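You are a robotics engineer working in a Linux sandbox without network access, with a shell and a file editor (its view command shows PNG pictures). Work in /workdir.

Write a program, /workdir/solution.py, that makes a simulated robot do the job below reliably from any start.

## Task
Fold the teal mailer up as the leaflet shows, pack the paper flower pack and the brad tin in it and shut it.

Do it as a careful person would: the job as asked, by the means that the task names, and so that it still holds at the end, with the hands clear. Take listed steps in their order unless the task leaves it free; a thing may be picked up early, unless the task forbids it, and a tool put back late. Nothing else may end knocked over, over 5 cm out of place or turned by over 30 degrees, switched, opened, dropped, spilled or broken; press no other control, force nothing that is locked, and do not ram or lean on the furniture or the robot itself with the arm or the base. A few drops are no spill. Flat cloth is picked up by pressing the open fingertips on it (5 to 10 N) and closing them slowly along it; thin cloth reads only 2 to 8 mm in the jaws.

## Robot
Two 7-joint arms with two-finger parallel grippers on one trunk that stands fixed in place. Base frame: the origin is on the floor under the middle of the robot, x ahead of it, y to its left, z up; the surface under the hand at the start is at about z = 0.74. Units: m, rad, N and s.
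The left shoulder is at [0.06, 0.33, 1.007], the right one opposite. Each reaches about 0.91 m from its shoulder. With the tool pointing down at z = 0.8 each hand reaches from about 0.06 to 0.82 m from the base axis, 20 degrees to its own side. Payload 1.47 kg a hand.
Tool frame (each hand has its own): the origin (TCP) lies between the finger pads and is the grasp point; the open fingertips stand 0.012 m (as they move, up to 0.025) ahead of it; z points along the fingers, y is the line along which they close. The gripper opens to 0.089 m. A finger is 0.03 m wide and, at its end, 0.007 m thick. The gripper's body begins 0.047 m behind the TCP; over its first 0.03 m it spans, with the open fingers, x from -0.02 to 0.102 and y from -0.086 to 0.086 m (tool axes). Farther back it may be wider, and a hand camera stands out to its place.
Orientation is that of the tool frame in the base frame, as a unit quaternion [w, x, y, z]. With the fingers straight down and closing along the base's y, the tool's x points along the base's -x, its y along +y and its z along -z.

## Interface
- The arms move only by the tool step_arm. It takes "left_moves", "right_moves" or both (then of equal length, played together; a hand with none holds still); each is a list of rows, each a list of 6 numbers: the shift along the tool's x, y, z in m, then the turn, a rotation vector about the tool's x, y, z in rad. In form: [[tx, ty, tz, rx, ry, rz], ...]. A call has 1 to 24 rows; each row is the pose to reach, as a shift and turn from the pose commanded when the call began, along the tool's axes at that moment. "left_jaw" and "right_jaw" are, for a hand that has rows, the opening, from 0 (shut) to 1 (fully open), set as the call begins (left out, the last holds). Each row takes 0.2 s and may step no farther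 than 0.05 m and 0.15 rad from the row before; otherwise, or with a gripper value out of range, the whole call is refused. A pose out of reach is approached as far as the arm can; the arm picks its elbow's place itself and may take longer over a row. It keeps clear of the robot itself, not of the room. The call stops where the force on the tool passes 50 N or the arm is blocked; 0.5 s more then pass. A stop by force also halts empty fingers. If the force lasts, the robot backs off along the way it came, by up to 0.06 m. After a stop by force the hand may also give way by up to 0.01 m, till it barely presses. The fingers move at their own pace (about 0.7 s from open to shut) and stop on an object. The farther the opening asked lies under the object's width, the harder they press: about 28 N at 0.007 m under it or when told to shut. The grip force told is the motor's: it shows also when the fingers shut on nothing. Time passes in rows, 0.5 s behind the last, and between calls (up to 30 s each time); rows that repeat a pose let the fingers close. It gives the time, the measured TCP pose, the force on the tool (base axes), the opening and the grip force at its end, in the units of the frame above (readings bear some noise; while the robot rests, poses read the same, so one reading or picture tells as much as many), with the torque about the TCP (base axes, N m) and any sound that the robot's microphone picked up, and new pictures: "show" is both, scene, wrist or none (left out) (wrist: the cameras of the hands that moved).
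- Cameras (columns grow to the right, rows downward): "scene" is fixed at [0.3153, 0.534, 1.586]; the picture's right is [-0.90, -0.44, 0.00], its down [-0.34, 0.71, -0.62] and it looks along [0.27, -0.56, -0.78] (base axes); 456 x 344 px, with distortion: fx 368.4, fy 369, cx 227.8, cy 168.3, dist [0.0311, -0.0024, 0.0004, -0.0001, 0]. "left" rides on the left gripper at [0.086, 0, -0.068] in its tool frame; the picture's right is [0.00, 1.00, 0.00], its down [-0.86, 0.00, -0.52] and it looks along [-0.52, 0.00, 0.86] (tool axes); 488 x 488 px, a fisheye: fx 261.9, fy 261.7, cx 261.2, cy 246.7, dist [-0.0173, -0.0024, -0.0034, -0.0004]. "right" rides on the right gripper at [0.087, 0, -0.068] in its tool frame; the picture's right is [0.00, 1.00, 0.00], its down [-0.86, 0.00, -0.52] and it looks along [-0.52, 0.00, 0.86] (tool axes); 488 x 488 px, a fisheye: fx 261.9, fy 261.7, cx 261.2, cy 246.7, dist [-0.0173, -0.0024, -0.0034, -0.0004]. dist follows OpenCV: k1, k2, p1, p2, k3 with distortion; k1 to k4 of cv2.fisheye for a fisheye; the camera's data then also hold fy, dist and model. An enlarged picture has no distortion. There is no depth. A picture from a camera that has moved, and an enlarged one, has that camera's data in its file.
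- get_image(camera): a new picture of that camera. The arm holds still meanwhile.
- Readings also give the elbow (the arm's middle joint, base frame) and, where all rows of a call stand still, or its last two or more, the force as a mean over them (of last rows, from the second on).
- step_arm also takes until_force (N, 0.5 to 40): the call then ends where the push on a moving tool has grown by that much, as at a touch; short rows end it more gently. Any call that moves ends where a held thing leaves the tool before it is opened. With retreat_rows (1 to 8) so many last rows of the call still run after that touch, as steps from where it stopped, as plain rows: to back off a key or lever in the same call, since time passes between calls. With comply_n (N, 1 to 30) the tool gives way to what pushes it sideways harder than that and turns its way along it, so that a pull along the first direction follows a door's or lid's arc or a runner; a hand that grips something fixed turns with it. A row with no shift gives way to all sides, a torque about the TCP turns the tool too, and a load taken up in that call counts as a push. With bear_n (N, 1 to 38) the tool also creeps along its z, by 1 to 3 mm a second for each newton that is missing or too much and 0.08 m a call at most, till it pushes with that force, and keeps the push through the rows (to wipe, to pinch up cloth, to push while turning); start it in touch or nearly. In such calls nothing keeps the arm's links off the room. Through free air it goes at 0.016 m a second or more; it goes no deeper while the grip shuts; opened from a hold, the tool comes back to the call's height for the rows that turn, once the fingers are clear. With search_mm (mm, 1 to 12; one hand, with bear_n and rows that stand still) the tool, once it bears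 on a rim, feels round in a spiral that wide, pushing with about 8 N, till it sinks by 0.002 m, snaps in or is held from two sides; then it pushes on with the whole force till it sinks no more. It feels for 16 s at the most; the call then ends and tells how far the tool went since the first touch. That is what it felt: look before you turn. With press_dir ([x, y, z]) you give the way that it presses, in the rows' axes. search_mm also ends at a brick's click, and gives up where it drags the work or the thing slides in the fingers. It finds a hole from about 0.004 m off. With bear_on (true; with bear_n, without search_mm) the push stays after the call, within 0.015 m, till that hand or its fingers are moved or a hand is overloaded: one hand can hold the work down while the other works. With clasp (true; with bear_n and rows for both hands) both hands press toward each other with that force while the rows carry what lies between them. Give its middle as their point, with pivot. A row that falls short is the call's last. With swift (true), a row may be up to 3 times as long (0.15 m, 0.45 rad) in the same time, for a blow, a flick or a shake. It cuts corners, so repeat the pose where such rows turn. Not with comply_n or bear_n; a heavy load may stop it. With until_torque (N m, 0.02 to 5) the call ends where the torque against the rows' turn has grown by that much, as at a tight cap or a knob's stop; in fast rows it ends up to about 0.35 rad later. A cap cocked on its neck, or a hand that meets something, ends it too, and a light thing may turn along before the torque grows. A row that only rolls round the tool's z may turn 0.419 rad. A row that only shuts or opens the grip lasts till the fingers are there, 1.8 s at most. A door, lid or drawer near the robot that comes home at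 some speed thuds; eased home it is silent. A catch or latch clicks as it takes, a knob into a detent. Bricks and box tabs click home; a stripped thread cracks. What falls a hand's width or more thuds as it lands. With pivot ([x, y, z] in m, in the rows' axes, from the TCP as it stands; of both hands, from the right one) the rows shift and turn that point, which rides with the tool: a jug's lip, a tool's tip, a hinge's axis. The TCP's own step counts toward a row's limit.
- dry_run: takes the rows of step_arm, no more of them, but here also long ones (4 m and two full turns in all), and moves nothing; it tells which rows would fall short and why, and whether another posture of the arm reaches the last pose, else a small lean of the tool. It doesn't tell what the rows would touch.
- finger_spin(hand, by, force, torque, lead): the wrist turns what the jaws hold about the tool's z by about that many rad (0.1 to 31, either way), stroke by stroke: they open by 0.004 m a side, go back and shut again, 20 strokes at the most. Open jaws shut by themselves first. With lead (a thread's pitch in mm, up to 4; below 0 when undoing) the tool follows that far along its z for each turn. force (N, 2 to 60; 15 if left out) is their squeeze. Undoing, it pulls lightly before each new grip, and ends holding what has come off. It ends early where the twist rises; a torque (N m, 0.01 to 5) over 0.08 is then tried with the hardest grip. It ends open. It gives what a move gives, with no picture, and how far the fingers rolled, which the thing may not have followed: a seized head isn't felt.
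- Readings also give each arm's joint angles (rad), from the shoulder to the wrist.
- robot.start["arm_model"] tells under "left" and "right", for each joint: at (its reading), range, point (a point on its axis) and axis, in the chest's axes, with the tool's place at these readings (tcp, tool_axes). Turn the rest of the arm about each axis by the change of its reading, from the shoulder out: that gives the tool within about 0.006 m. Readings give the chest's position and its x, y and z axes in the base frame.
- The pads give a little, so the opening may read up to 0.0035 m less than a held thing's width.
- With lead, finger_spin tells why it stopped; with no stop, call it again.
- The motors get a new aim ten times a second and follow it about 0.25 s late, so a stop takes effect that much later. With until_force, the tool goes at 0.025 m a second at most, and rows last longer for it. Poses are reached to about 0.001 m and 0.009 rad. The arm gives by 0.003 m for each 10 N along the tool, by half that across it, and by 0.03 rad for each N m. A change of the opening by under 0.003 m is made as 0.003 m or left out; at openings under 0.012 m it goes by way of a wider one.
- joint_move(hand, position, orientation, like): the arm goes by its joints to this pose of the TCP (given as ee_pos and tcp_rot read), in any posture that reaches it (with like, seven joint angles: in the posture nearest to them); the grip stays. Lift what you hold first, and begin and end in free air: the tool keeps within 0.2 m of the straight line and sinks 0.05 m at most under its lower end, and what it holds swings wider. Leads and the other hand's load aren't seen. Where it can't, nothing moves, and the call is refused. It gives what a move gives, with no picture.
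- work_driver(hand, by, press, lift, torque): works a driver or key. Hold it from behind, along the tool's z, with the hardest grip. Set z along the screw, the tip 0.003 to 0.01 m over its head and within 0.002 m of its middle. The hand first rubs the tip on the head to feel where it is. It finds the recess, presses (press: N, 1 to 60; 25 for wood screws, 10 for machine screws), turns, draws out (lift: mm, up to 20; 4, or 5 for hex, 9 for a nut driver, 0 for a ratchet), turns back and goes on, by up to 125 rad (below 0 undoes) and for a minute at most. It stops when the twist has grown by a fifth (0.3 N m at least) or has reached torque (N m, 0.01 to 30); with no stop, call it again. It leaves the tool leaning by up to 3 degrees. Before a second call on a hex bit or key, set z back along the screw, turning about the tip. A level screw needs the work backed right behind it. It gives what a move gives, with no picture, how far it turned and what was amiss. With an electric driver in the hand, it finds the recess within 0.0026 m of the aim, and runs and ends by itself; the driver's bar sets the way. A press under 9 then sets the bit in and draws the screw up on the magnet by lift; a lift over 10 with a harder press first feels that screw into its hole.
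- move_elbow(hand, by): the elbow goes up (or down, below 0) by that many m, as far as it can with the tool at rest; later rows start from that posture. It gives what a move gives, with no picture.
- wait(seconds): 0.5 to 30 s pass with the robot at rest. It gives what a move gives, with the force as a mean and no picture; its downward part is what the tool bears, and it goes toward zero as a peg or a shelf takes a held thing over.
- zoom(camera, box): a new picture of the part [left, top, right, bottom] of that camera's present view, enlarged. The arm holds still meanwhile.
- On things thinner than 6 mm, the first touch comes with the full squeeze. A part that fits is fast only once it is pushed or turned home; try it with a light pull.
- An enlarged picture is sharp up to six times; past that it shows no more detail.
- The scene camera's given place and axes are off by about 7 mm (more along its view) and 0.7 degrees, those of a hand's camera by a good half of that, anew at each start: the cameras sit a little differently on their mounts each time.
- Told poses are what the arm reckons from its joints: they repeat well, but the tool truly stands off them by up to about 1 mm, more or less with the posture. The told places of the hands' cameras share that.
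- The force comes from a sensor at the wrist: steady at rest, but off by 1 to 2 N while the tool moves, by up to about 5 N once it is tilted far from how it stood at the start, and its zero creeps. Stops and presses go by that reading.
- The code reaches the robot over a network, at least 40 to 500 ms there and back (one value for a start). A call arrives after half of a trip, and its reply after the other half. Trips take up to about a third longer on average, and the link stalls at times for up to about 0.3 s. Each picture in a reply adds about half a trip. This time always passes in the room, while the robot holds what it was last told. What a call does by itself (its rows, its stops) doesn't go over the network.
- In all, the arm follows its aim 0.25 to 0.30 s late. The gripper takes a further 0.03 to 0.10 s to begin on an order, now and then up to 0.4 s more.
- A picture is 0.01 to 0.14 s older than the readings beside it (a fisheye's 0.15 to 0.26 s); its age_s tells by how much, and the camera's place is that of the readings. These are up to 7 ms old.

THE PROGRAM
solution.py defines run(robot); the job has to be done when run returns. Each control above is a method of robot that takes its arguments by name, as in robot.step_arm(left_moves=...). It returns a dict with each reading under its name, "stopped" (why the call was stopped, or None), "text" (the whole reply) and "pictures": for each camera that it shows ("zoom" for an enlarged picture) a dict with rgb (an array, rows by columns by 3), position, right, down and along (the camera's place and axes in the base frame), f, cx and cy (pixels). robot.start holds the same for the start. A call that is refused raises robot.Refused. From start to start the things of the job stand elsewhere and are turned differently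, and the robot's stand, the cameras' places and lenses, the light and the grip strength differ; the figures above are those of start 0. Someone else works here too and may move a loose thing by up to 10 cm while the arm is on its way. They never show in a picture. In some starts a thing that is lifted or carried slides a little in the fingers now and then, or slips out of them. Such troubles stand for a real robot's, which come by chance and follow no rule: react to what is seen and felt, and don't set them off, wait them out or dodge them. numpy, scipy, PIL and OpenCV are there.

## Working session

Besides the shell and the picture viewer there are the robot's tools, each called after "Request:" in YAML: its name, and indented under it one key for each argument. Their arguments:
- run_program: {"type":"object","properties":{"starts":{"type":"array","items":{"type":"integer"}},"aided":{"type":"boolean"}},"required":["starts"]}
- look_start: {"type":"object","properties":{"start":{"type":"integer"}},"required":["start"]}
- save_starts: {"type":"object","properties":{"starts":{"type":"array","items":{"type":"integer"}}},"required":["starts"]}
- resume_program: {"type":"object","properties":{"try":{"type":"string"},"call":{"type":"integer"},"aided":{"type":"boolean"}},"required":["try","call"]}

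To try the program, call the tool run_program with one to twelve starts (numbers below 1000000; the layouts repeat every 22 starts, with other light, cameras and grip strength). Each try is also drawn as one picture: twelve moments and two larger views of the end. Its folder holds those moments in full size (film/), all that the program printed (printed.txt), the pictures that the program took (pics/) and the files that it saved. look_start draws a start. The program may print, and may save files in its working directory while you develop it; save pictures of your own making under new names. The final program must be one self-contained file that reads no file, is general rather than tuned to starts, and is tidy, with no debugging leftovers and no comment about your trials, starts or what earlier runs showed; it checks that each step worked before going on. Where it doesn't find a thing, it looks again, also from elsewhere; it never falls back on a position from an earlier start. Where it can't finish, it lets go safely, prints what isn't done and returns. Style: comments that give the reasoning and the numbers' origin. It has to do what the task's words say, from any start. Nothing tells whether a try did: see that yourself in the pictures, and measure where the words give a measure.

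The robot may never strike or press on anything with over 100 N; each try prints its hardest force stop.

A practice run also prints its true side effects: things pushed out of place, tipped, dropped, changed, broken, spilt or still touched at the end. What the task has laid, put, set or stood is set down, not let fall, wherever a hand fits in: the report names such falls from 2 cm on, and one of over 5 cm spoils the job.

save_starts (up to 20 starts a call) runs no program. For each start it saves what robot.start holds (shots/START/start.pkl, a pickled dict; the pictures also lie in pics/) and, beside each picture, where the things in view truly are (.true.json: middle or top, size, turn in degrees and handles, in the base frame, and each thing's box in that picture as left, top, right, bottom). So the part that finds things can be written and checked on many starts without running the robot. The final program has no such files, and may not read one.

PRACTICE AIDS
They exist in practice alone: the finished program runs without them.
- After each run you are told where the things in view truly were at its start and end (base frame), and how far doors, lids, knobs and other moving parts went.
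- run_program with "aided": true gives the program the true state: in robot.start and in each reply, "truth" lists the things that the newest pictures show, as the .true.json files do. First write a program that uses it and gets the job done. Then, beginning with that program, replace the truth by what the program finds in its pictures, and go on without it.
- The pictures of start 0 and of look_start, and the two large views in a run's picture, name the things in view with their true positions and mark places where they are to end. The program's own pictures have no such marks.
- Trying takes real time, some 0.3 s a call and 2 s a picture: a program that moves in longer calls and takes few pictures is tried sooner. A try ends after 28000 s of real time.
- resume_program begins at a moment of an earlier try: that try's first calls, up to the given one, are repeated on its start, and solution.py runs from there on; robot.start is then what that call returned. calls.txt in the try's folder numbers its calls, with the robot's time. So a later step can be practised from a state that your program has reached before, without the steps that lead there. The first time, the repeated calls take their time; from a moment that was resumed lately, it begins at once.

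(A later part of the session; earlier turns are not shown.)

View /workdir/runs/088_start4019/film.png

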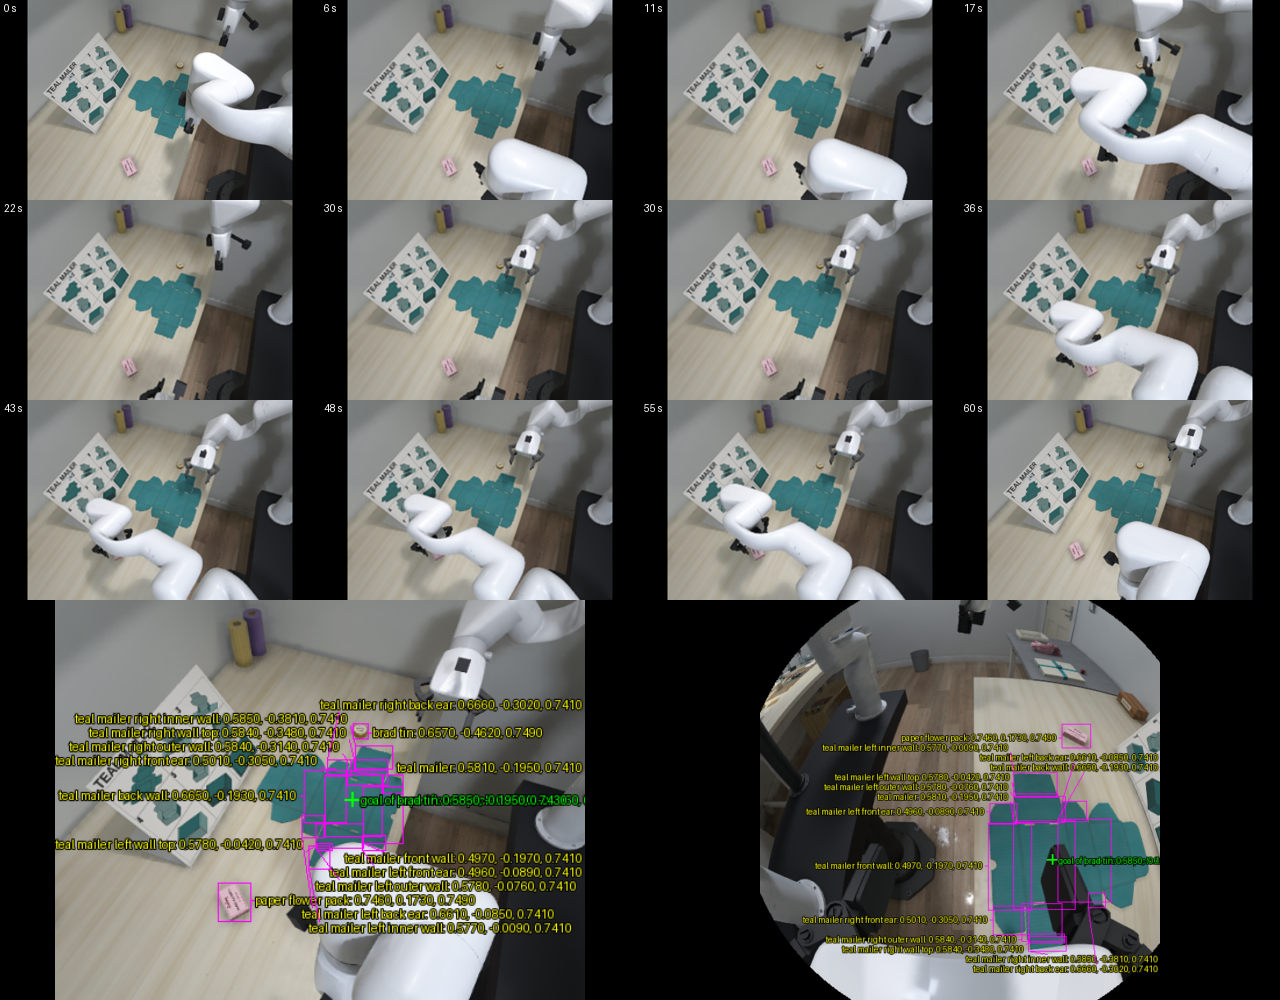

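```bash
cd /workdir && sed -n 296,462p w/s5_task.py
```

```text
        self.arms.move({hand: [thing_grip(*place, TABLE_Z + 45, thing.width)]}, dwell=1)
        self.arms.move({hand: [thing_grip(*place, TABLE_Z, thing.width)]}, until_force=5,
                       jaws={hand: thing.width + 26})
        self.arms.set_jaws({hand: thing.width - 8})
        self.check_gap(hand, thing.width, 3.5)
        thing.place = place
        return hand

    def carry_thing(self, hand, thing, place, lift):
        """Up to `lift` over the table, and across to a place."""
        self.arms.move({hand: [thing_grip(*between, TABLE_Z + lift, thing.width)
                               for between in np.linspace(thing.place, place, 6)]}, step=20)
        self.check_gap(hand, thing.width, 3.5)
        thing.place = place

    def set_down(self, hand, thing, z):
        """By touch, since the thing may have slid down in the fingers."""
        try:
            self.arms.move({hand: [thing_grip(*thing.place, z + 4, thing.width)]}, until_force=3)
            self.arms.touch(hand, thing_grip(*thing.place, z - 4, thing.width))
        except Miss:
            if self.arms.tcp(hand)[2, 3] > z + TIP + 20:
                raise
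        self.arms.set_jaws({hand: thing.width + 5})

    def set_aside(self, thing, shapes):
        """Move a thing out of the way, if it is in it."""
        if thing.place is None:
            self.search(thing)
        if np.array_equal(self.spot_for(thing, shapes), thing.place[:2]):
            return
        hand = self.pick(thing)
        self.carry_thing(hand, thing, vec(*self.spot_for(thing, shapes), SIDE[hand] * 60), 9)
        self.set_down(hand, thing, TABLE_Z)
        self.lift_off(hand)

    def make_room(self, thing):
        """One hand draws the mailer away while the other takes a thing from its side."""
        hand = self.hand_for(thing)
        holder = OTHER[hand]
        place = self.station("fold")
        while self.crowds(thing, {**self.shape, **place, "y": place["y"] + 15 * SIDE[hand]}):
            place["y"] -= 10 * SIDE[hand]
        self.grip_front_wall(holder, VISE, "vise")
        self.carry(holder, VISE, place)
        self.set_aside(thing, ())
        self.arms.park([hand])
        self.bring_back(holder)

    def in_tray(self, u, v, heading=0):
        return vec(*apply(frame_of(self.shape), (u, v, 0))[:2], self.shape["yaw"] + heading)

    def place_in_tray(self, thing):
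        """A thing's u and v, or None if it is not known to be in the mailer."""
        if thing.place is not None:
            u, v, _ = apply(np.linalg.inv(frame_of(self.shape)), (*thing.place[:2], 0))
            if abs(u) < FLOOR_U and abs(v) < FLOOR_V:
                return u, v
        return None

    def pack(self, thing):
        if thing.place is None:
            self.search(thing)
        inside = self.place_in_tray(thing) is not None
        if not inside and self.crowds(thing, self.shape):
            self.make_room(thing)
        hand = self.hand_for(thing)
        if inside:
            self.travel({hand: thing_grip(2, 0, 0, WALL + 20, 0)}, "down", 0)
        else:
            self.recentre()
            self.put_in(self.pick(thing), thing)
        if not self.in_slot(thing):
            self.push_to_slot(hand, thing)

    def put_in(self, hand, thing):
        """The thing stays low as long as it can, where a slip does no harm, and goes round the
        wing."""
        side = SIDE[hand]
        beside = self.in_tray(0, side * BESIDE, side * 20)
        self.carry_thing(hand, thing, beside, 9)
        self.carry_thing(hand, thing, self.in_tray(2, side * 150, side * 10), 9)
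        self.carry_thing(hand, thing, self.in_tray(2, min(thing.slot, DROP)), WALL + 12)
        try:
            self.set_down(hand, thing, TABLE_Z + CARD)
        except Miss:
            # It has met a wall, from where it would fall.
            self.carry_thing(hand, thing, beside, WALL + 12)
            self.set_down(hand, thing, TABLE_Z)
            raise
        self.lift_off(hand, WALL + 15)

    def push_to_slot(self, hand, thing):
        """Shut fingers push the first thing on to the left, to make room for the second."""
        u, v = self.place_in_tray(thing)

        def behind(centre, z):
            """At the height of the thing's top, each of the shut fingers is 13 thick."""
            return thing_grip(u, centre - thing.width / 2 - 13, 0, z, 0)

        self.move({hand: [behind(v - 7, WALL + 20)]}, jaws={hand: 0}, dwell=2)
        self.move({hand: [behind(v - 7, CARD), behind(thing.slot, CARD)]}, until_force=6)
        self.move({hand: [behind(thing.slot - 4, z) for z in (CARD, WALL + 20)]}, step=20)

    def in_slot(self, thing):
        """In the mailer and, if it is to be pushed aside there, far enough."""
        place = self.place_in_tray(thing)
        return place is not None and (thing.slot <= DROP or place[1] > thing.slot - 6)

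    def packed(self, thing):
        """Look into the mailer from just over the top of its upright flap."""
        hand = "left" if thing.slot > 0 else "right"
        over = frame_of(self.shape) @ thing_grip(15, 2 * thing.slot, 0, 235, 0)
        thing.place = thing.find(self.views_from({hand: over}, "down"), TABLE_Z + CARD, self.edge)
        self.arms.park([hand])
        return self.in_slot(thing)

    # -- Front and back wall ----------------------------------------------------------------

    def bring_to_edge(self):
        """Friction alone doesn't move the blank truly, so two shut tips, down on the table, cage
        it by opposite corners and carry it."""
        way = self.way_to(self.station("edge"))
        for thing in self.things:
            self.set_aside(thing, way + [{**self.shape, **self.station("fold")}])
        self.look()
        # The blank lags by the cage's play.
        goal = self.station("edge")
        goal["x"] += np.clip(goal["x"] - self.shape["x"], -3, 3)
        way = self.way_to(goal)

        def corners(end, clearance, heights):
            return {hand: corner_pose(hand, end * SIDE[hand], clearance, heights[hand])
                    for hand in HANDS}

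        def level(z):
            return dict.fromkeys(HANDS, z)

        def strain(end):
            tips = {hand: (frame_of(self.shape) @ pose)[:2, 3]
                    for hand, pose in corners(end, 6, level(0)).items()}
            return max(np.linalg.norm(tip - SHOULDER[hand])
                       + 1000 * (tip[0] < self.edge + 5) for hand, tip in tips.items())

        def go(clearance, heights, **options):
            self.move({hand: [pose] for hand, pose in corners(end, clearance, heights).items()},
                      **options)

        def tip_height(hand):
            return apply(self.arms.tcp(hand), TIP * Z)[2] - TABLE_Z

        end = min((1, -1), key=strain)
        self.travel(corners(end, 6, level(40)), "far", 0)
        go(6, level(7), until_force=5)
        # The arms stand off their told places by up to 1, so each feels for the table itself.
        table = {}
        for hand, pose in corners(end, 6, level(-6)).items():
            self.arms.touch(hand, frame_of(self.shape) @ pose)
            table[hand] = tip_height(hand)
            if table[hand] > 0.6 * CARD:
                raise Miss(f"the {hand} hand has come down on the card")
            self.lift_off(hand, 7)
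        # Card slips under a tip that hovers or squeezes it.  So the tips are sent 1 deeper, where
        # they bear 3 N, and the cage has play till it has come to rest.
        heights = {hand: table[hand] - 1 for hand in HANDS}
        go(6, heights, step=4)
        for shape in way:
```

```bash
cd /workdir && cat w/s1_core.py
```

```text
"""Fold the teal mailer, pack the paper flower pack and the brad tin in it and shut it.

The job follows the leaflet: front and back wall up, ears in, side walls up and over till
their tabs click, things in, wings and flap in, lid down.  Folded card springs back to about
0.55 of the angle that it was bent by, so every crease is either bent well past its place or
held there by one hand till the other has locked it.

Every step starts from a look with both wrist cameras, to which a hinged model of the mailer
is fitted, and ends with another look that tells whether the step has to be done again.

Lengths are in mm, angles in degrees, forces in N; a pose is a 4 x 4 matrix.
"""
import re

import cv2
import numpy as np
from scipy.spatial.transform import Rotation

HANDS = ("left", "right")
SIDE = {"left": 1, "right": -1}
OTHER = {"left": "right", "right": "left"}


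class Miss(Exception):
    """A move or a check went wrong; the step may be begun again."""


class Failure(Exception):
    """A step can't be done."""


# ---------------------------------------------------------------------------------------------
# Geometry
# ---------------------------------------------------------------------------------------------

X, Y, Z = np.eye(3)


def sin(degrees):
    return np.sin(np.radians(degrees))


def cos(degrees):
    return np.cos(np.radians(degrees))


def vec(*values):
    return np.array(values, float)


def unit(vectors):
    return vectors / np.linalg.norm(vectors, axis=-1, keepdims=True)


def wrap(degrees, period=360):
    return (degrees + period / 2) % period - period / 2


def rigid(axes, origin):
    pose = np.eye(4)
    pose[:3, :3], pose[:3, 3] = axes, origin
    return pose


def shift(x=0.0, y=0.0, z=0.0):
    return rigid(np.eye(3), (x, y, z))


def turn(axis, degrees, about=(0, 0, 0)):
    """The turn about a unit axis through a point."""
    axes = cv2.Rodrigues(np.radians(degrees) * np.asarray(axis, float))[0]
    return rigid(axes, about - axes @ about)


def apply(pose, points):
    return np.asarray(points) @ pose[:3, :3].T + pose[:3, 3]


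def difference(start, end):
    """Shift and rotation vector (rad) from one pose to another, along the first one's axes."""
    step = np.linalg.inv(start) @ end
    return step[:3, 3], Rotation.from_matrix(step[:3, :3]).as_rotvec()


def moved(pose, offset, rotvec):
    """The inverse of difference."""
    return pose @ rigid(cv2.Rodrigues(np.asarray(rotvec, float))[0], offset)


def sweep(first, last, most):
    """Evenly spaced values from first to last, no more than `most` apart."""
    return np.linspace(first, last, int(np.ceil(abs(last - first) / most)) + 1)


# ---------------------------------------------------------------------------------------------
# Arms
# ---------------------------------------------------------------------------------------------

SHOULDER = {hand: vec(60, SIDE[hand] * 330) for hand in HANDS}
WIDE_OPEN = 88.8        # the gap that fully open jaws read
ROW_SHIFT = 45          # a row may take 50 mm ...
ROW_TURN = 0.13         # ... and 0.15 rad
ROWS_PER_CALL = 24

# A joint move swings the tool about, so it is made only here, well beside and above the mailer.
PARKING = {hand: vec(430, SIDE[hand] * 280, 1030) for hand in HANDS}
CROSSING = 910          # the height at which a hand clears all but the upright lid
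HOP = 0.5               # rad; a joint move this short needs no detour

# Joint angles at the parking place from which the rows of each kind of work stay inside the
# joint ranges, found with the arm model.  The arms are mirror images, so one set serves both.
POSTURES = {
    "side": [-0.26, -0.19, -0.12, 2.27, 0.85, 1.55, -2.18],
    "down": [0.29, -0.36, -0.13, 2.22, -0.05, 1.28, -1.72],
    "far": [0.17, -0.36, -0.03, 2.22, -0.01, 1.28, 0.2],
    "fork": [0.66, -0.98, -0.48, 2.83, -1.04, 0.64, -0.67],
    "swing": [1.02, -1.03, -1.24, 2.5, 0.25, 0.96, -2.01],
    "vise": [-0.06, -0.15, -0.12, 2.07, -2.66, -0.96, -2.05],
    "roll": [-0.21, 0.02, -0.12, 2.01, -2.43, -1.19, -0.55],
    "wing": [-0.88, -0.41, 0.63, 2.2, 0.64, 1.49, -2.0],
    "flap": [-0.3, -0.1, -0.14, 2.26, 0.94, 1.67, 0.89],
}


def above(pose):
    return shift(z=max(0, CROSSING - pose[2, 3])) @ pose


class Arms:
    """Moves the tools along paths of poses in the base frame."""

    def __init__(self, robot):
        self.robot = robot
        self.reading = robot.start
        self.aim = {hand: self.tcp(hand) for hand in HANDS}
        self.holding = set()        # the hands that have a checked grip on something
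        self.heard = ""

    def tcp(self, hand):
        w, x, y, z = self.reading[hand + "_tcp_rot"]
        return rigid(Rotation.from_quat([x, y, z, w]).as_matrix(),
                     1000 * np.array(self.reading[hand + "_ee_pos"]))

    def gap(self, hand):
        return 1000 * self.reading[hand + "_finger_gap"]

    def resync(self, hand, always=False):
        """Rows count from the pose last commanded, which the robot changes after stops and
        presses.  Where the tool bears no load, the measured pose is that pose, give or take
        the 1 mm and 0.009 rad to which poses are reached."""
        offset, rotvec = difference(self.aim[hand], self.tcp(hand))
        if always or np.linalg.norm(offset) > 2 or np.linalg.norm(rotvec) > 0.018:
            self.aim[hand] = self.tcp(hand)

    def move(self, paths, step=ROW_SHIFT, jaws=None, dwell=0, **options):
        """Run the hands through their paths in lockstep, at most `step` per row, and rest for
        `dwell` rows.  `jaws` are gaps.  Raises Miss where a call stops or falls short."""
        rows = self._rows(paths, step, dwell)
        for hand, gap in (jaws or {}).items():
            options[hand + "_jaw"] = float(min(1.0, gap / WIDE_OPEN))
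            self.holding.discard(hand)
        first = 0
        while first < len(next(iter(rows.values()))):
            for hand, poses in rows.items():
                part = poses[first:first + ROWS_PER_CALL]
                steps = [difference(self.aim[hand], pose) for pose in part]
                options[hand + "_moves"] = [np.r_[s / 1000, r].tolist() for s, r in steps]
                self.aim[hand] = part[-1]
            try:
                self._call(self.robot.step_arm, list(rows), **options)
                first += ROWS_PER_CALL
            except Miss as miss:
                # The robot also stops when card that only lay between the pads snaps away.
                snap = re.search(r"row (\d+) \((\w+) hand\): the held thing left", str(miss))
                if not snap or snap[2] in self.holding:
                    raise
                first += max(1, int(snap[1]) - 1)

    def _rows(self, paths, step, dwell):
        rows = {hand: [self.aim[hand]] for hand in paths}
        for index in range(max(len(path) for path in paths.values())):
            legs = {hand: difference(rows[hand][-1], path[min(index, len(path) - 1)])
                    for hand, path in paths.items()}
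            count = max(max(np.linalg.norm(s) / step, np.linalg.norm(r) / ROW_TURN, 1)
                        for s, r in legs.values())
            count = int(np.ceil(count - 1e-6))
            for hand, (s, r) in legs.items():
                start = rows[hand][-1]
                rows[hand] += [moved(start, s * k / count, r * k / count)
                               for k in range(1, count + 1)]
        return {hand: poses[1:] + poses[-1:] * dwell for hand, poses in rows.items()}

    def _call(self, control, hands, **arguments):
        try:
            self.reading = control(**arguments)
            lines = self.reading["text"].splitlines()
            self.heard += " ".join(line for line in lines if line.startswith("heard"))
            trouble = self.reading["stopped"] or " ".join(
                line for line in lines if "out of reach" in line)
        except self.robot.Refused as refusal:
            trouble = f"refused: {refusal}"
        if trouble:
            for hand in hands:
                self.resync(hand, always=True)
            raise Miss(trouble)

    def touch(self, hand, pose):
        """Creep toward a pose till the tool meets something."""
        try:
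            self.move({hand: [pose]}, step=2, until_force=3)
        except Miss:
            if self.reading["stopped"]:
                return
            raise
        raise Miss(f"the {hand} hand touched nothing")

    def set_jaws(self, jaws, dwell=3):
        self.move({hand: [self.aim[hand]] for hand in jaws}, jaws=jaws, dwell=dwell)

    def park(self, hands):
        """Lift free hands clear of the work and take them aside."""
        for hand in hands:
            self.resync(hand)
        if not self._reaches({hand: [above(self.aim[hand]),
                                     rigid(self.aim[hand][:3, :3], PARKING[hand])]
                              for hand in hands}):
            for hand in hands:
                self._rise(hand)

    def _reaches(self, paths):
        """Whether the hands get through their paths without running into a joint's limit."""
        try:
            self.move(paths)
        except Miss:
            if self.reading["stopped"]:
                raise
            return False
        return True

    def _rise(self, hand):
        """Once a hand is up, joint moves take it on from any posture.  If the wrist's last joint,
        which rolls the tool, is at its limit before that, it is eased back."""
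        model = self.robot.start["arm_model"][hand]
        sense = np.sign(np.dot(model["axis"][6], model["tool_axes"][2]))
        for roll in (0, 0.3, 0.3, 0.3):
            roll *= -sense * np.sign(self.reading[hand + "_joint angles"][6])
            eased = moved(self.aim[hand], 0 * Z, roll * Z)
            if self._reaches({hand: [eased, above(eased)]}):
                return
        raise Failure(f"the {hand} arm can't rise from the work")

    def travel(self, goals, posture, jaws):
        """Bring free hands to their goals by way of the parking place and a posture."""
        self.park(goals)
        for hand in goals:
            self._change_posture(hand, np.array(POSTURES[posture]))
        self.move({hand: [above(goal), goal] for hand, goal in goals.items()},
                  jaws=dict.fromkeys(goals, jaws), dwell=1)
        for hand in goals:
            self.resync(hand)

    def _change_posture(self, hand, goal):
        """A long joint move may take any detour, so this one goes straight, in short hops.
        Only where the straight way would dip the tool is the way left to the robot."""
        start = np.array(self.reading[hand + "_joint angles"])
        shares = sweep(0, 1, HOP / max(HOP, np.abs(goal - start)[:6].max()))[1:]
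        way = start + shares[:, None] * (goal - start)
        if min(self._tool_at(hand, angles)[2, 3] for angles in way) < CROSSING + 15:
            way = [goal]
        for angles in way:
            pose = self._tool_at(hand, angles)
            x, y, z, w = Rotation.from_matrix(pose[:3, :3]).as_quat().tolist()
            self.aim[hand] = pose
            self._call(self.robot.joint_move, [hand], hand=hand, like=angles.tolist(),
                       position=(pose[:3, 3] / 1000).tolist(), orientation=[w, x, y, z])
        self.resync(hand)

    def _tool_at(self, hand, angles):
        model = self.robot.start["arm_model"][hand]
        pose = rigid(np.transpose(self.reading["chest axes"]),
                     1000 * np.array(self.reading["chest position"]))
        for angle, at, axis, point in zip(angles, model["at"], model["axis"], model["point"]):
            pose = pose @ turn(unit(vec(*axis)), np.degrees(angle - at), 1000 * vec(*point))
        return pose @ rigid(np.transpose(model["tool_axes"]), 1000 * vec(*model["tcp"]))
```

View /workdir/w/end_088.png

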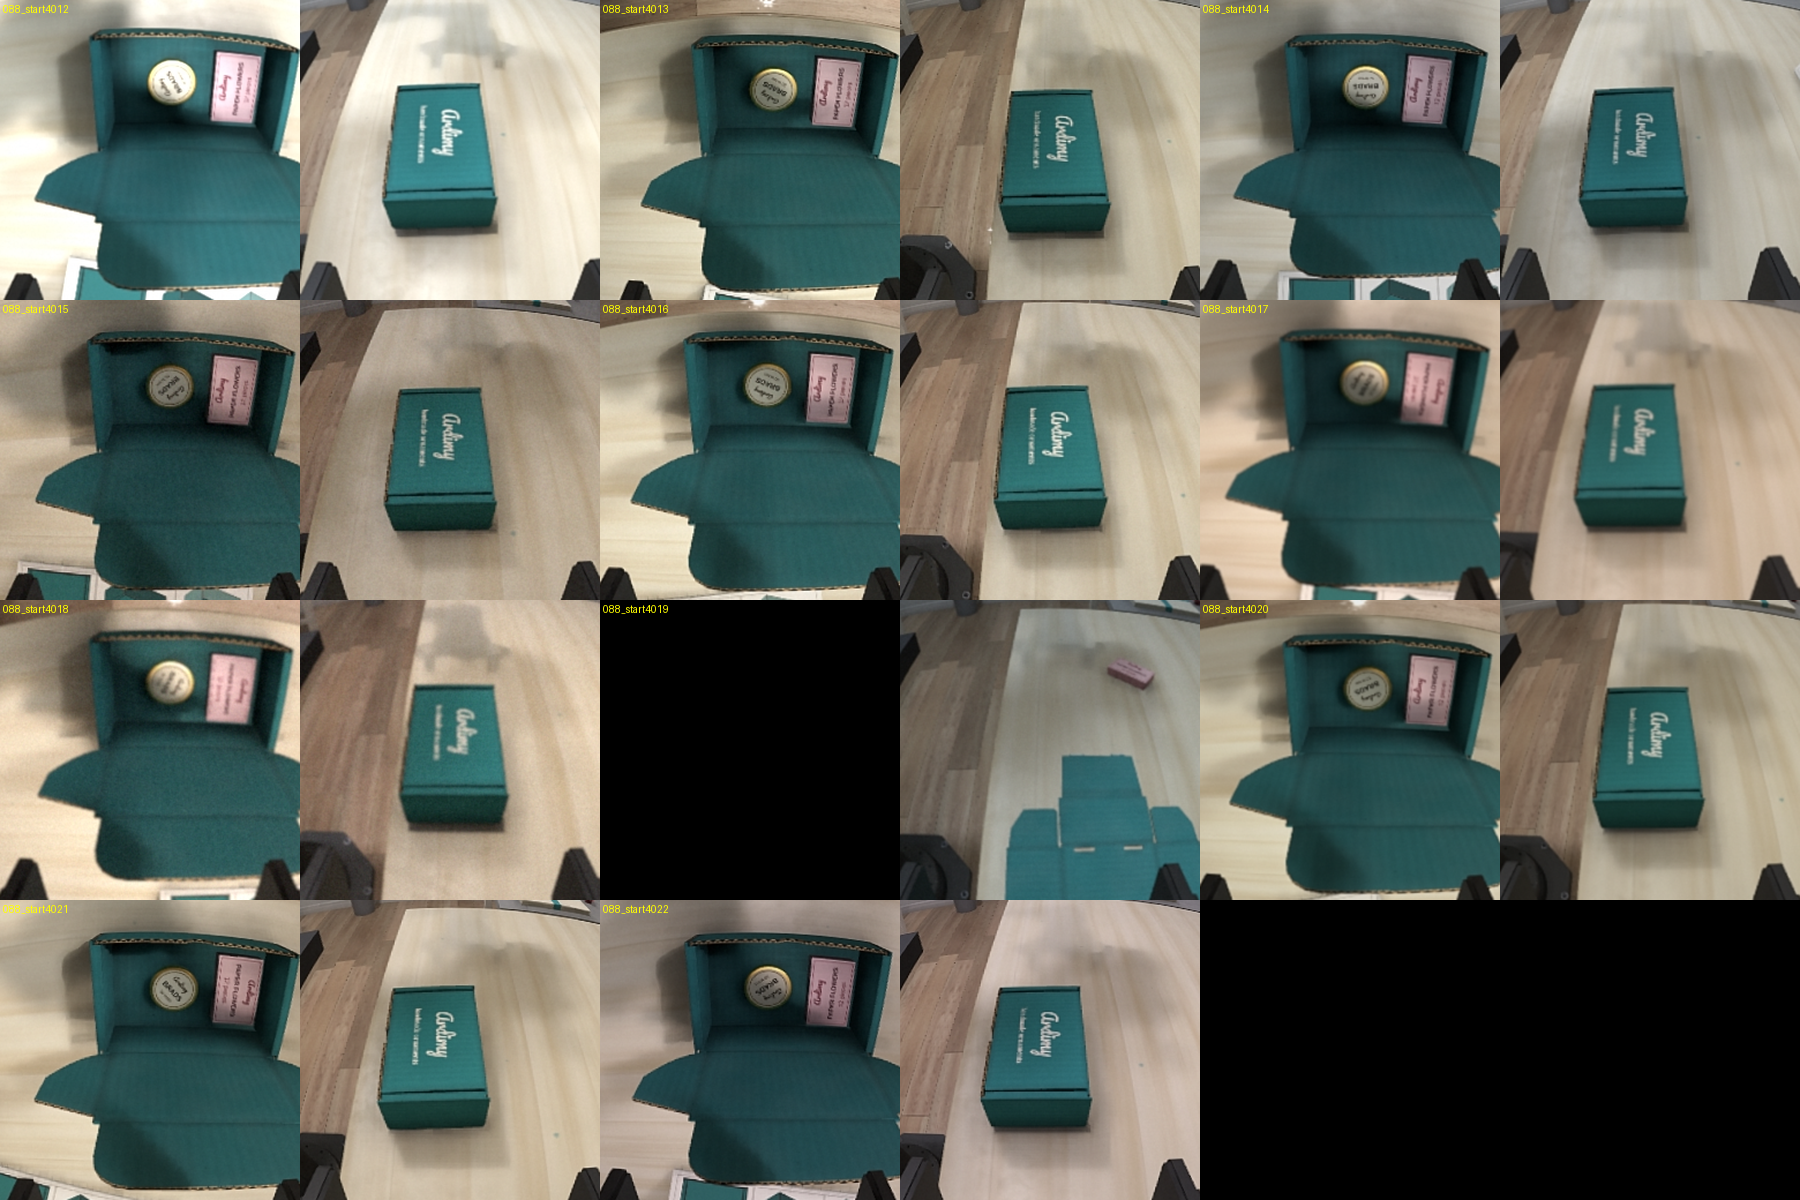

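```bash
cd /workdir && cat w/s4_poses.py | sed -n 1,110p; for n in 028 030 032; do cat runs/088_start4019/pics/${n}_left.json; echo; done; ls w; cat w/build.sh
```

```text
# ---------------------------------------------------------------------------------------------
# Tool poses, in the mailer's frame unless said otherwise
#
# Shut fingers are stiff and make a tip of 30 x 13.  Open ones yield at about 3 N on their backs,
# so anything firmer than that is done with shut fingers or between the pads.
# ---------------------------------------------------------------------------------------------

TIP = 25                    # shut fingertips ahead of the TCP
FINGER_WIDTH, FINGER_THICKNESS = 30, 6.5


def tip_offset(gap):
    """The fingers swing on 55 mm links, so their tips draw back as they open."""
    return vec(0, 0, np.sqrt(55 ** 2 - (gap / 2 - 8.5) ** 2) - 54.4)


def facing(back, camera):
    """Tool axes with the hand toward `back` of the tips and its camera on the side `camera`."""
    z = -unit(vec(*back))
    x = unit(camera - z * (z @ camera))
    return np.c_[x, np.cross(z, x), z]


def tilted(hand, outward, camera, toward_robot=0):
    """Tool axes that lean to the hand's own side, that lean swung round toward the robot."""
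    return facing((-sin(outward) * sin(toward_robot), SIDE[hand] * sin(outward) * cos(toward_robot),
                   cos(outward)), camera)


def tool(point, axes, offset=(0, 0, 0)):
    """The pose that puts the tip, or the place `offset` from it in tool axes, on a point."""
    return rigid(axes, point - axes @ (TIP * Z + offset))


def backed(pose, distance):
    return pose @ shift(z=-distance)


def survey_pose(hand, x, y):
    """Base frame: as the hand starts, but tilted so that its camera sees the table's edge too."""
    return rigid(facing((sin(15), 0, cos(15)), -X), (x, SIDE[hand] * y, 1050))


def viewpoint(hand, x=510, y=200, z=930):
    """Base frame: sees the mailer from the side, where every wall's lean shows."""
    return tool(vec(x, SIDE[hand] * y, z), tilted(hand, 62, Z))


def corner_pose(hand, end, clearance, z):
    """Shut tip in the corner between a side strip and the back (end 1) or front (-1) ear."""
    return tool(vec(end * (STRIP_U + FINGER_WIDTH / 2 + clearance),
                    SIDE[hand] * (EAR_V + FINGER_THICKNESS + clearance), z), facing(Z, X))


PINCH_HEIGHT = 35           # of the fingertips on the front wall, from its hinge


def on_front_wall(fold, pitch, height):
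    """A point on the wall's middle line; `pitch` raises the floor about the back hinge."""
    hinge = vec(FLOOR_U - 2 * FLOOR_U * cos(pitch), 0, CARD / 2 + 2 * FLOOR_U * sin(pitch))
    return hinge + height * vec(-cos(pitch + fold), 0, sin(pitch + fold))


def wall_grip(hand, fold, slant, v, camera, pitch=0):
    """Pinch on the front wall.  The hand stands in the wall's plane, `slant` to the side."""
    along = on_front_wall(fold, pitch, 1) - on_front_wall(fold, pitch, 0)
    outward = SIDE[hand] * Y
    return tool(on_front_wall(fold, pitch, PINCH_HEIGHT) + v * outward,
                facing(cos(slant) * along + sin(slant) * outward,
                       camera * (sin(slant) * along - cos(slant) * outward)))


# In line with the wall, to get a finger under it; from the side, to swing the floor over the
# lid; from above, to hold the mailer with room for the other hand.
FORK = {"slant": 0, "v": 55, "camera": 1}
SWING = {"slant": 65, "v": 65, "camera": 1}
VISE = {"slant": 20, "v": 45, "camera": -1}


def scoop(hand, fold, gap):
    """Open jaws at a slope of 45, the lower pad under the front wall's edge.  The pads grip too
    well for the edge to slide on them, so one point of the pad follows the edge's arc."""
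    slope = wall_grip(hand, 45, **FORK)[:3, :3]
    edge = vec(-FLOOR_U - WALL * cos(fold), SIDE[hand] * FORK["v"], CARD / 2 + WALL * sin(fold))
    lower = -np.sign(slope[2, 1])
    return tool(edge, slope, tip_offset(gap) + (0, lower * (gap - CARD) / 2, PINCH_HEIGHT - WALL))


def ear_pose(hand, u, v, z=30, toward_robot=0):
    """The shut tip's upper corner, low enough to pass under the leaning back wall."""
    return tool(vec(u, SIDE[hand] * v, z), tilted(hand, 55, Z, toward_robot), (13, 0, -3))


def ear_push(hand, end, fold):
    """The tip behind the back (end 1) or front (-1) ear, 38 from its hinge.  The back wall
    gives way outward by up to 19 late in the fold; the tip follows it, clear of the wing."""
    hinge_u, swing = FLOOR_U, 0
    if end > 0:
        hinge_u += 1.5 + 19 * np.clip((fold - 100) / 80, 0, 1)
        swing = 25 * np.clip((fold - 70) / 70, 0, 1)
    return ear_pose(hand, end * (hinge_u - 38 * sin(fold) + 6 * cos(fold)),
                    WALL_V + 38 * cos(fold) + 6 * sin(fold), toward_robot=swing)


def wedge_pose(hand, v, lean, radius=56.5, rock=0):
    """The shut tip's rear corner on the back ear's chamfer, the back wall leaning out by `lean`.
    The chamfer lies 61 from the wall's hinge, 56 degrees above the floor, and nearly square to
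    that radius: so the tip, sent deeper by 7 N worth, rolls the wall upright by friction."""
{"position": [0.7403, 0.1584, 0.931], "right": [-0.5882, -0.8087, -0.0009], "down": [-0.6107, 0.4434, 0.6561], "along": [-0.5302, 0.3865, -0.7546], "f": 261.9, "cx": 261.2, "cy": 246.7, "fy": 261.7, "dist": [-0.0173, -0.0024, -0.0034, -0.0004], "model": "fisheye", "age_s": 0.216}
{"position": [0.7407, 0.1537, 0.8658], "right": [-0.5882, -0.8087, -0.0009], "down": [-0.6105, 0.4433, 0.6564], "along": [-0.5304, 0.3866, -0.7544], "f": 261.9, "cx": 261.2, "cy": 246.7, "fy": 261.7, "dist": [-0.0173, -0.0024, -0.0034, -0.0004], "model": "fisheye", "age_s": 0.195}
{"position": [0.781, 0.135, 0.8666], "right": [-0.5885, -0.8084, -0.0008], "down": [-0.6104, 0.4437, 0.6561], "along": [-0.5301, 0.3867, -0.7546], "f": 261.9, "cx": 261.2, "cy": 246.7, "fy": 261.7, "dist": [-0.0173, -0.0024, -0.0034, -0.0004], "model": "fisheye", "age_s": 0.202}
a.png
b.png
build.sh
dev.py
e1.py
e10.py
e11.py
e12.py
e13.py
e14.py
e15.py
e16.py
e17.py
e18.py
e19.py
e2.py
e20.py
e21.py
e22.py
e3.py
e4.py
e5.py
e6.py
e7.py
e8.py
e9.py
end_079.png
end_080.png
end_080s.png
end_087.png
end_087s.png
end_088.png
f_ears.py
f_lid.py
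f_press.py
f_shut.py
f_side.py
fake.py
geo.py
items.py
k2.py
k3.py
k4.py
k5.py
kfake.py
kfam.py
kin.py
kjm.py
kplan.py
ksing.py
kvise.py
kvise2.py
kwall.py
last.sh
lay.py
lg.sh
lib.py
ll.sh
m3001.png
m_left0.png
m_left1.png
m_right0.png
m_right1.png
m_scene0.png
m_scene1.png
mk.sh
model.py
mont.py
ortho.py
p1.py
p_cage.py
p_lost.py
p_roll.py
p_sq.py
p_stuck.py
p_top.py
p_wedge.py
plain_063.py
plain_079.py
plain_087.py
plan.py
pr.sh
qstat.py
s1_core.py
s2_mailer.py
s3_vision.py
s4_poses.py
s5_task.py
seeds.py
summ.py
t_3013.py
t_end.py
t_fit.py
t_flat.py
t_match.py
t_prior.py
t_things.py
t_wall.py
t_wall2.py
t_wall3.py
t_wx.py
vlib.py
#!/bin/bash
# build.sh            -> final program ; build.sh dev [K=V ...] -> with logging ; RUN=dir FROM=step resumes
cd /workdir; cat w/s1_core.py w/s2_mailer.py w/s3_vision.py w/s4_poses.py w/s5_task.py > solution.py
if [ "$1" = dev ]; then cat w/dev.py >> solution.py; shift; for kv in "$@"; do echo "$kv" >> solution.py; done
if [ -n "$FROM" ]; then python3 - >> solution.py <<P
import glob,pickle,sys
b=open(glob.glob('/workdir/runs/${RUN}*')[0]+'/state_'+'$FROM'.replace(' ','_')+'.pkl','rb').read()
print('FROM =',repr('$FROM')); print('STATE =',repr(b)); print('resume at',pickle.loads(b)['n'],file=sys.stderr)
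P
fi; fi
echo "$POST" >> solution.py; [ -z "$POST" ] && sed -i '$ d' solution.py
python3 -m py_compile solution.py
```

```bash
cd /workdir && grep -n "def thing_grip" -A16 w/s4_poses.py; cat w/kin.py; cat w/dev.py; cat w/lg.sh
```

```text
144:def thing_grip(x, y, heading, z, gap):
145-    """Grip across a flat thing that stands at height z, the tips 4 off the ground.  At heading 0
146-    the hand leans toward the robot and has its camera on that side, both clear of the lid."""
147-    along = vec(cos(heading), sin(heading), 0)
148-    return tool(vec(x, y, z + 7), facing(cos(10) * Z - sin(10) * along, -along), tip_offset(gap))
149-
150-
151-class Lid:
152-    """Poses on the lid; its `lean` counts from upright (0) to shut (90)."""
153-
154-    BRACE_GAP = 67
155-
156-    def __init__(self, shape):
157-        wall = shape["back wall"]
158-        self.hinge = vec(FLOOR_U + WALL * cos(wall), 0, CARD / 2 + WALL * sin(wall))
159-        self.lean = wall + shape["lid"] - 90
160-
import sys; sys.path.insert(0,'/workdir/w')
from lib import *
M=pickle.load(open('/workdir/shots/0/start.pkl','rb'))['arm_model']
def fk(h,q):
    m=M[h]; R=np.eye(3); t=V(0,0,1.007); P=[];A=[]
    for i in range(7):
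        p=V(*m['point'][i]);a=V(*m['axis'][i]);a/=np.linalg.norm(a)
        P.append(R@p+t);A.append(R@a)
        Q=rv(a*(q[i]-m['at'][i])); t=t+R@(p-Q@p); R=R@Q
    return R@V(*m['tcp'])+t,R@np.array(m['tool_axes']).T,np.array(P),np.array(A)
def ik(h,p,R,q0=None,it=150):
    rg=np.array(M[h]['range']); q=np.array(M[h]['at'] if q0 is None else q0,float)
    for k in range(it):
        x,Rx_,P,A=fk(h,q); e=np.r_[p-x,0.3*Rot.from_matrix(R@Rx_.T).as_rotvec()]
        if np.linalg.norm(e)<2e-4: break
        J=np.vstack([np.cross(A,x-P).T,0.3*A.T])
        dq=J.T@np.linalg.solve(J@J.T+1e-4*np.eye(6),e); dq*=min(1,0.3/np.abs(dq).max())
        q=q+dq; q[6]=(q[6]+np.pi)%(2*np.pi)-np.pi; q[:6]=np.clip(q[:6],rg[:6,0],rg[:6,1])
    return q,np.linalg.norm(e)
def ori(d,c):
    z=-V(*d)/np.linalg.norm(d); x=V(*c)-z*(V(*c)@z); x/=np.linalg.norm(x)
    return np.c_[x,np.cross(z,x),z]
def margin(h,tip,d):
    "spare reach (m): shoulder to wrist centre against the stretched arm"
    d=V(*d)/np.linalg.norm(d); S=V(.06,.33 if h=='left' else -.33,1.007)
    w=tip+d*(0.025+0.150+0.097)-S; a=w@d; r=np.linalg.norm(w-a*d)
    return 0.649-np.hypot(a,r-0.076)
if __name__=='__main__':
    print([np.linalg.norm(np.array(M['left']['point'][i+1])-M['left']['point'][i]).round(4) for i in range(6)])
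    s=lambda a:np.sin(np.radians(a)); c=lambda a:np.cos(np.radians(a))
    for x0 in (.40,.46,.49):
        print(x0,'front overfold',[round(margin('right',V(x0-.0535-.035*c(a),-.04,.741+.035*s(a)),(-c(a),0,s(a))),3) for a in (45,90,120,140)],
         'wing',[round(margin('right',V(x0+.0535+.125*c(a),-.065,.741+.125*s(a)),(.4*c(a),-.9,.4*s(a))),3) for a in (30,90,140)],
         'behind',round(margin('right',V(x0+.085,-.07,.785),(.6,-.7,.38)),3),'hold back',round(margin('left',V(x0+.09,.05,.743),(.2,.3,1)),3))


# ======================= development only =======================
import pickle, sys, time as _time
CHEAT = False
_print = print
def print(*a, loud=False):
    with open('dev.txt', 'a') as fh: _print(*a, file=fh)
    if not str(a[0]).startswith(('[', '  ')): _print(f'[{SPY.n}]', *a)
FROM = None      # name of the step to begin with when resuming
UNTIL = None
np.set_printoptions(precision=1, suppress=True, linewidth=200)
TN = {'tuck flap': 'flap', 'left lid wing': 'left wing', 'right lid wing': 'right wing'}
short = lambda k: ''.join(w[0] for w in k.split()).upper() if ' ' in k else k


class Spy:
    def __init__(s, robot):
        s.r = robot; s.Refused = robot.Refused; s.start = robot.start; s.n = 0; s.T = {}; s.fresh = set(); s.note(robot.start)
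        s.pics = []
    def note(s, r):
        t = r.get('truth')
        if t:
            for x in (t['things'] if isinstance(t, dict) else t):
                k = x['name'].replace('teal mailer ', ''); k = TN.get(k, k); s.T[k] = x; s.fresh.add(k)
    def __getattr__(s, name):
        def call(**k):
            if name != 'get_image': s.fresh = set()
            r = getattr(s.r, name)(**k); s.n += 1; s.note(r)
            if name == 'get_image': s.pics.append((k['camera'], r['pictures'][k['camera']]))
            else:
                f = sys._getframe(); o = []
                while f:
                    if f.f_code.co_filename == __file__ and f.f_code.co_name not in ('call', '_call', 'run', '<lambda>', 'move'): o.append(f.f_code.co_name[:12])
                    f = f.f_back
                job = s.job; out = f'{s.n} {name[0]} ' + '>'.join([x for i,x in enumerate(o) if x not in o[:i]][:2][::-1])
                F = frame_of(job.shape) if job.shape else np.eye(4)
                for h in HANDS:
                    if h + '_moves' in k or k.get('hand') == h or np.abs(r[h + '_wrist_force']).max() > 4:
                        w, x, y, z = r[h + '_tcp_rot']; T = rigid(Rotation.from_quat([x, y, z, w]).as_matrix(), 1000 * np.array(r[h + '_ee_pos']))
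                        out += f" {h[0].upper()}{apply(np.linalg.inv(F) @ T, TIP * Z)} F{np.array(r[h + '_wrist_force'])} g{1000 * r[h + '_finger_gap']:.1f} e{np.linalg.norm((T - job.arms.aim[h])[:3, 3]):.1f}"
                        if name == 'joint_move': out += f" q{np.round(r[h + '_joint angles'], 2).tolist()}"
                        with open('q.txt', 'a') as fh: fh.write(f"{s.n} {h} {POST_NOW.get(h)} {'>'.join(o[::-1])} " + ' '.join(f'{v:.2f}' for v in list(r[h + '_joint angles']) + list(r[h + '_elbow'])) + '\n')
                x = [l for l in r['text'].split('\n') if not l.startswith(('left_', 'right_', 'chest', 'time', 'taken', 'stops so')) and l.strip() and 'joints allow' not in l]
                if x: out += ' | ' + ' '.join(x)[:200]
                if s.fresh: out += ' || ' + s.brief()
                with open('log.txt', 'a') as fh: fh.write(' '.join(out.split()).replace('[ ', '[').replace(' ]', ']') + '\n')
            return r
        return call
    def brief(s):
        m = s.T.get('teal mailer'); o = ''
        if 'teal mailer' in s.fresh: o = f"M({1000*m['centre'][0]:.0f},{1000*m['centre'][1]:.0f},{wrap(m['yaw']+90):.0f},t{m['tilt']}) "
        return o + ' '.join(f"{short(k)}={v['now']:.0f}" for k, v in s.T.items() if k in s.fresh and abs(v.get('now', 0)) > .9)
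    def shape(s, old):
        m = s.T['teal mailer']; out = dict(old)
        out.update(x=1000 * m['centre'][0], y=1000 * m['centre'][1], yaw=wrap(m['yaw'] + 90))
        for pair in ('outer wall', 'wall top', 'back ear'):
            a, b = 'left ' + pair, 'right ' + pair
            if a in s.fresh and b in s.fresh and pair == 'outer wall':
                d = np.array(s.T[a]['pivot']) - s.T[b]['pivot']; out['yaw'] = np.degrees(np.arctan2(d[1], d[0])) - 90
        for k in out:
            if k in s.fresh and 'now' in s.T[k]: out[k] = s.T[k]['now']
        return out


class DevJob(Job):
    def record(s, kind, before, joints=()):
        spy = s.arms.robot; true = spy.shape(s.shape) if spy.T else None
        pickle.dump(dict(kind=kind, pics=spy.pics, before=before, after=s.shape, true=true, T=spy.T, fresh=spy.fresh, joints=joints, mounts=s.mounts, edge=s.edge), open(f'look{spy.n:03d}.pkl', 'wb')); spy.pics = []
        names = PLACE + tuple(joints)
        if true: print(f'[{spy.n}] {kind}', ' '.join(f"{short(k)}={true[k]:.0f}({s.shape[k] - true[k]:+.1f}{'' if k in spy.fresh or k in PLACE else '?'})" for k in names))
        else: print(f'[{spy.n}] {kind}', ' '.join(f"{short(k)}={s.shape[k]:.1f}" for k in names))
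        if CHEAT and true: s.shape = true
    def survey(s):
        if FROM is None:
            super().survey(); s.record('survey', None); T = s.arms.robot.T
            print('  edge', s.edge, s.mounts, [(t.place, t.name in T and T[t.name]['centre'][:2], t.name in T and T[t.name]['yaw']) for t in s.things])
        else:
            st = pickle.loads(STATE); s.shape, s.edge, s.mounts = st['shape'], st['edge'], st['mounts']
            for t, p in zip(s.things, st['places']): t.place = p
    def look(s, joints=()):
        before = dict(s.shape)
        try: super().look(joints)
        except Failure:
            if not (CHEAT and s.arms.robot.T): raise
            print('  LOST')
        finally: s.record('look', before, tuple(joints))
    def glance(s, joints):
        before = dict(s.shape); e = s.shape = super().glance(joints)
        s.record('wall', before, joints); s.shape = before
        return e
    def steps(s):
        on = FROM is None
        for step in super().steps():
            on = on or step[0] == FROM
            if not on: continue
            print(f'[{s.arms.robot.n}] == {step[0]}')
            pickle.dump(dict(shape={k: float(v) for k, v in s.shape.items()}, edge=s.edge, mounts=s.mounts, places=[t.place for t in s.things], n=s.arms.robot.n), open(f"state_{step[0].replace(' ', '_')}.pkl", 'wb'))
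            yield step
            if step[0] == UNTIL: return


POST_NOW = {}
_cp = Arms._change_posture
def _cp_logged(a, hand, goal):
    POST_NOW[hand] = '-'; _cp(a, hand, goal); POST_NOW[hand] = ([k for k, v in POSTURES.items() if np.allclose(v, goal)] + ['?'])[0]
Arms._change_posture = _cp_logged
_find = Thing.find
def _find_logged(thing, views, z, edge, *a):
    p = _find(thing, views, z, edge, *a); spy = SPY; t = spy.T.get(thing.name)
    if len(spy.pics) <= 2:
        pickle.dump(dict(kind='thing', name=thing.name, pics=spy.pics, T=spy.T, fresh=spy.fresh, mounts=spy.job.mounts, z=z), open(f'thing{spy.n:03d}.pkl', 'wb')); spy.pics = []
    true = t and vec(1000 * t['centre'][0], 1000 * t['centre'][1], wrap(t['yaw'], 180))
    print(f'[{spy.n}]   {thing.name}', p, '' if t is None or p is None else (p - true) * (1, 1, thing.oblong))
    return true if CHEAT and t and thing.name in spy.fresh else p
Thing.find = _find_logged


def run(robot):
    global SPY
    SPY = Spy(robot); job = SPY.job = DevJob(SPY)
    try: job.run(); print('ALL DONE', SPY.n)
    except (Failure, Miss) as trouble:
        job.steps = lambda: Job.steps(job); job.give_up(trouble)


def run_probe(robot):
    global SPY
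    SPY = Spy(robot); job = SPY.job = DevJob(SPY); job.survey()
    try: probe(job)
    except (Failure, Miss) as trouble: print(f"Not done: {trouble}")
#!/bin/bash
# lg.sh [from to] : log lines of the newest run (or RUN=nnn) without the travel calls
cd /workdir; d=$(ls -dt runs/${RUN}*/ | head -1); echo $d
if [ -z "$1" ]; then cut -c1-250 $d/dev.txt; else awk -v a=$1 -v b=$2 '$1>=a && $1<=b' $d/log.txt | if [ -z "$ALL" ]; then grep -v -E '^[0-9]+ [sj] ([a-z_>]*travel|travel>_change_post|[a-z_]*>park) [^|]*(\|\| .*)?$'; else cat; fi | cut -c1-${W:-200}; fi
```

```bash
cd /workdir && grep -n "^class Thing" -A135 w/s3_vision.py
```

```text
248:class Thing:
249-    """One of the things to pack.  `tint` tells from colours, divided by the table's, how much
250-    they are its own (0 to 1); `label` is the share of its top's width that has another colour;
251-    `slot` is where along the mailer it is to lie."""
252-
253-    HEIGHT = 18
254-    DRAWING, PATCH = 111, 161       # cells of 1 mm across a drawing and the patch it is sought in
255-
256-    def __init__(self, name, length, width, tint, label, slot):
257-        self.name, self.length, self.width = name, length, width
258-        self.tint, self.label, self.slot = tint, label, slot
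259-        self.oblong = length > width
260-        self.place = None           # x, y and the heading of its length
261-
262-    def find(self, views, z, edge, least=0.55):
263-        """Its place, by matching a drawing of it to plans at half its height.  A clear view
264-        correlates by 0.85 or more, and whatever else is on the table by under 0.5."""
265-        xs, ys, level = np.arange(edge, 830.0), np.arange(-600, 600.0), z + self.HEIGHT / 2
266-        best = (least, None)
267-        for view in views:
268-            for evidence, enough, label, doubt in self.clues(*view.plan(view.rgb, xs, ys, level)):
269-                for patch, centre in self.patches(evidence, enough):
270-                    spot = vec(xs[0], ys[0]) + centre
271-                    for heading in range(-90, 90, 2) if self.oblong else (0,):
272-                        drawing = self.drawing(view.eye - (*spot, level), heading, label)
273-                        scores = cv2.matchTemplate(patch, drawing, cv2.TM_CCOEFF_NORMED)
274-                        _, score, _, cell = cv2.minMaxLoc(scores)
275-                        if score - doubt > best[0]:
276-                            place = spot + cell[::-1] - (self.PATCH - self.DRAWING) / 2
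277-                            best = (score - doubt, vec(*place, heading))
278-        return best[1]
279-
280-    def clues(self, rgb, shown):
281-        """Its own colour, also where glare leaves just a trace of it; and whatever isn't teal,
282-        which sets it off inside the mailer but holds for the other thing too."""
283-        rgb = cv2.GaussianBlur(rgb, (0, 0), 1)
284-        warm = shown & (rgb[..., 0] > 0.9 * rgb[..., 1]) & (rgb[..., 0] > 30)
285-        if warm.any():
286-            tint = self.tint(*(rgb / np.median(rgb[warm], axis=0) + 0.08).transpose(2, 0, 1))
287-            yield tint * shown, 0.6, self.label, 0
288-            yield tint * shown, 0.2, self.label, 0.05
289-            yield 1.0 * warm, 1, 0, 0.25
290-
291-    def patches(self, evidence, enough):
292-        """Each blot of about its size by itself, with the row and column of its middle.  Grain
293-        makes faint blots too, but none with a core of full colour."""
294-        faint = np.clip(evidence / enough, 0, 1)
295-        disc = cv2.getStructuringElement(cv2.MORPH_ELLIPSE, (17, 17))
296-        count, blots, boxes, centres = cv2.connectedComponentsWithStats(np.uint8(faint > 0.4))
297-        for blot in range(1, count):
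298-            if (0.6 * self.width < boxes[blot, 2:4].max() < 1.7 * self.length
299-                    and (evidence[blots == blot] > 0.6).sum() > 60):
300-                alone = np.float32(faint * cv2.dilate(np.uint8(blots == blot), disc))
301-                patch = cv2.getRectSubPix(alone, (self.PATCH,) * 2, tuple(centres[blot]))
302-                yield cv2.morphologyEx(patch, cv2.MORPH_CLOSE, disc), centres[blot][::-1]
303-
304-    def drawing(self, eye, heading, label):
305-        """How it shows in the plan, seen from `eye` (counted from its middle)."""
306-        if self.oblong:
307-            rim = vec((1, 1, 0), (1, -1, 0), (-1, -1, 0), (-1, 1, 0))
308-        else:
309-            rim = vec(*[(cos(angle), sin(angle), 0) for angle in range(0, 360, 15)])
310-        rim = apply(turn(Z, heading), rim * (self.length / 2, self.width / 2, 0))
311-        top, bottom = rim + self.HEIGHT / 2 * Z, rim - self.HEIGHT / 2 * Z
312-        image = np.zeros((self.DRAWING,) * 2, np.float32)
313-        layers = [(np.vstack([top, bottom]), 1), (top * (label, label, 1), 0)]
314-        for points, value in layers[:2 if label else 1]:
315-            seen = eye + (points - eye) * (eye[2] / (eye[2] - points[:, 2:]))
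316-            cells = np.int32(16 * (seen[:, 1::-1] + self.DRAWING // 2))
317-            cv2.fillConvexPoly(image, cv2.convexHull(cells), value, shift=4)
318-        return cv2.GaussianBlur(image, (0, 0), 1)
319-
320-
321-def pink(red, green, blue):
322-    return np.minimum((red + blue) / (2 * green) - 1.03, red / green - 0.96) / 0.1
323-
324-
325-def gold(red, green, blue):
326-    return (np.minimum(red, green) / blue - 1.1) / 0.3
```

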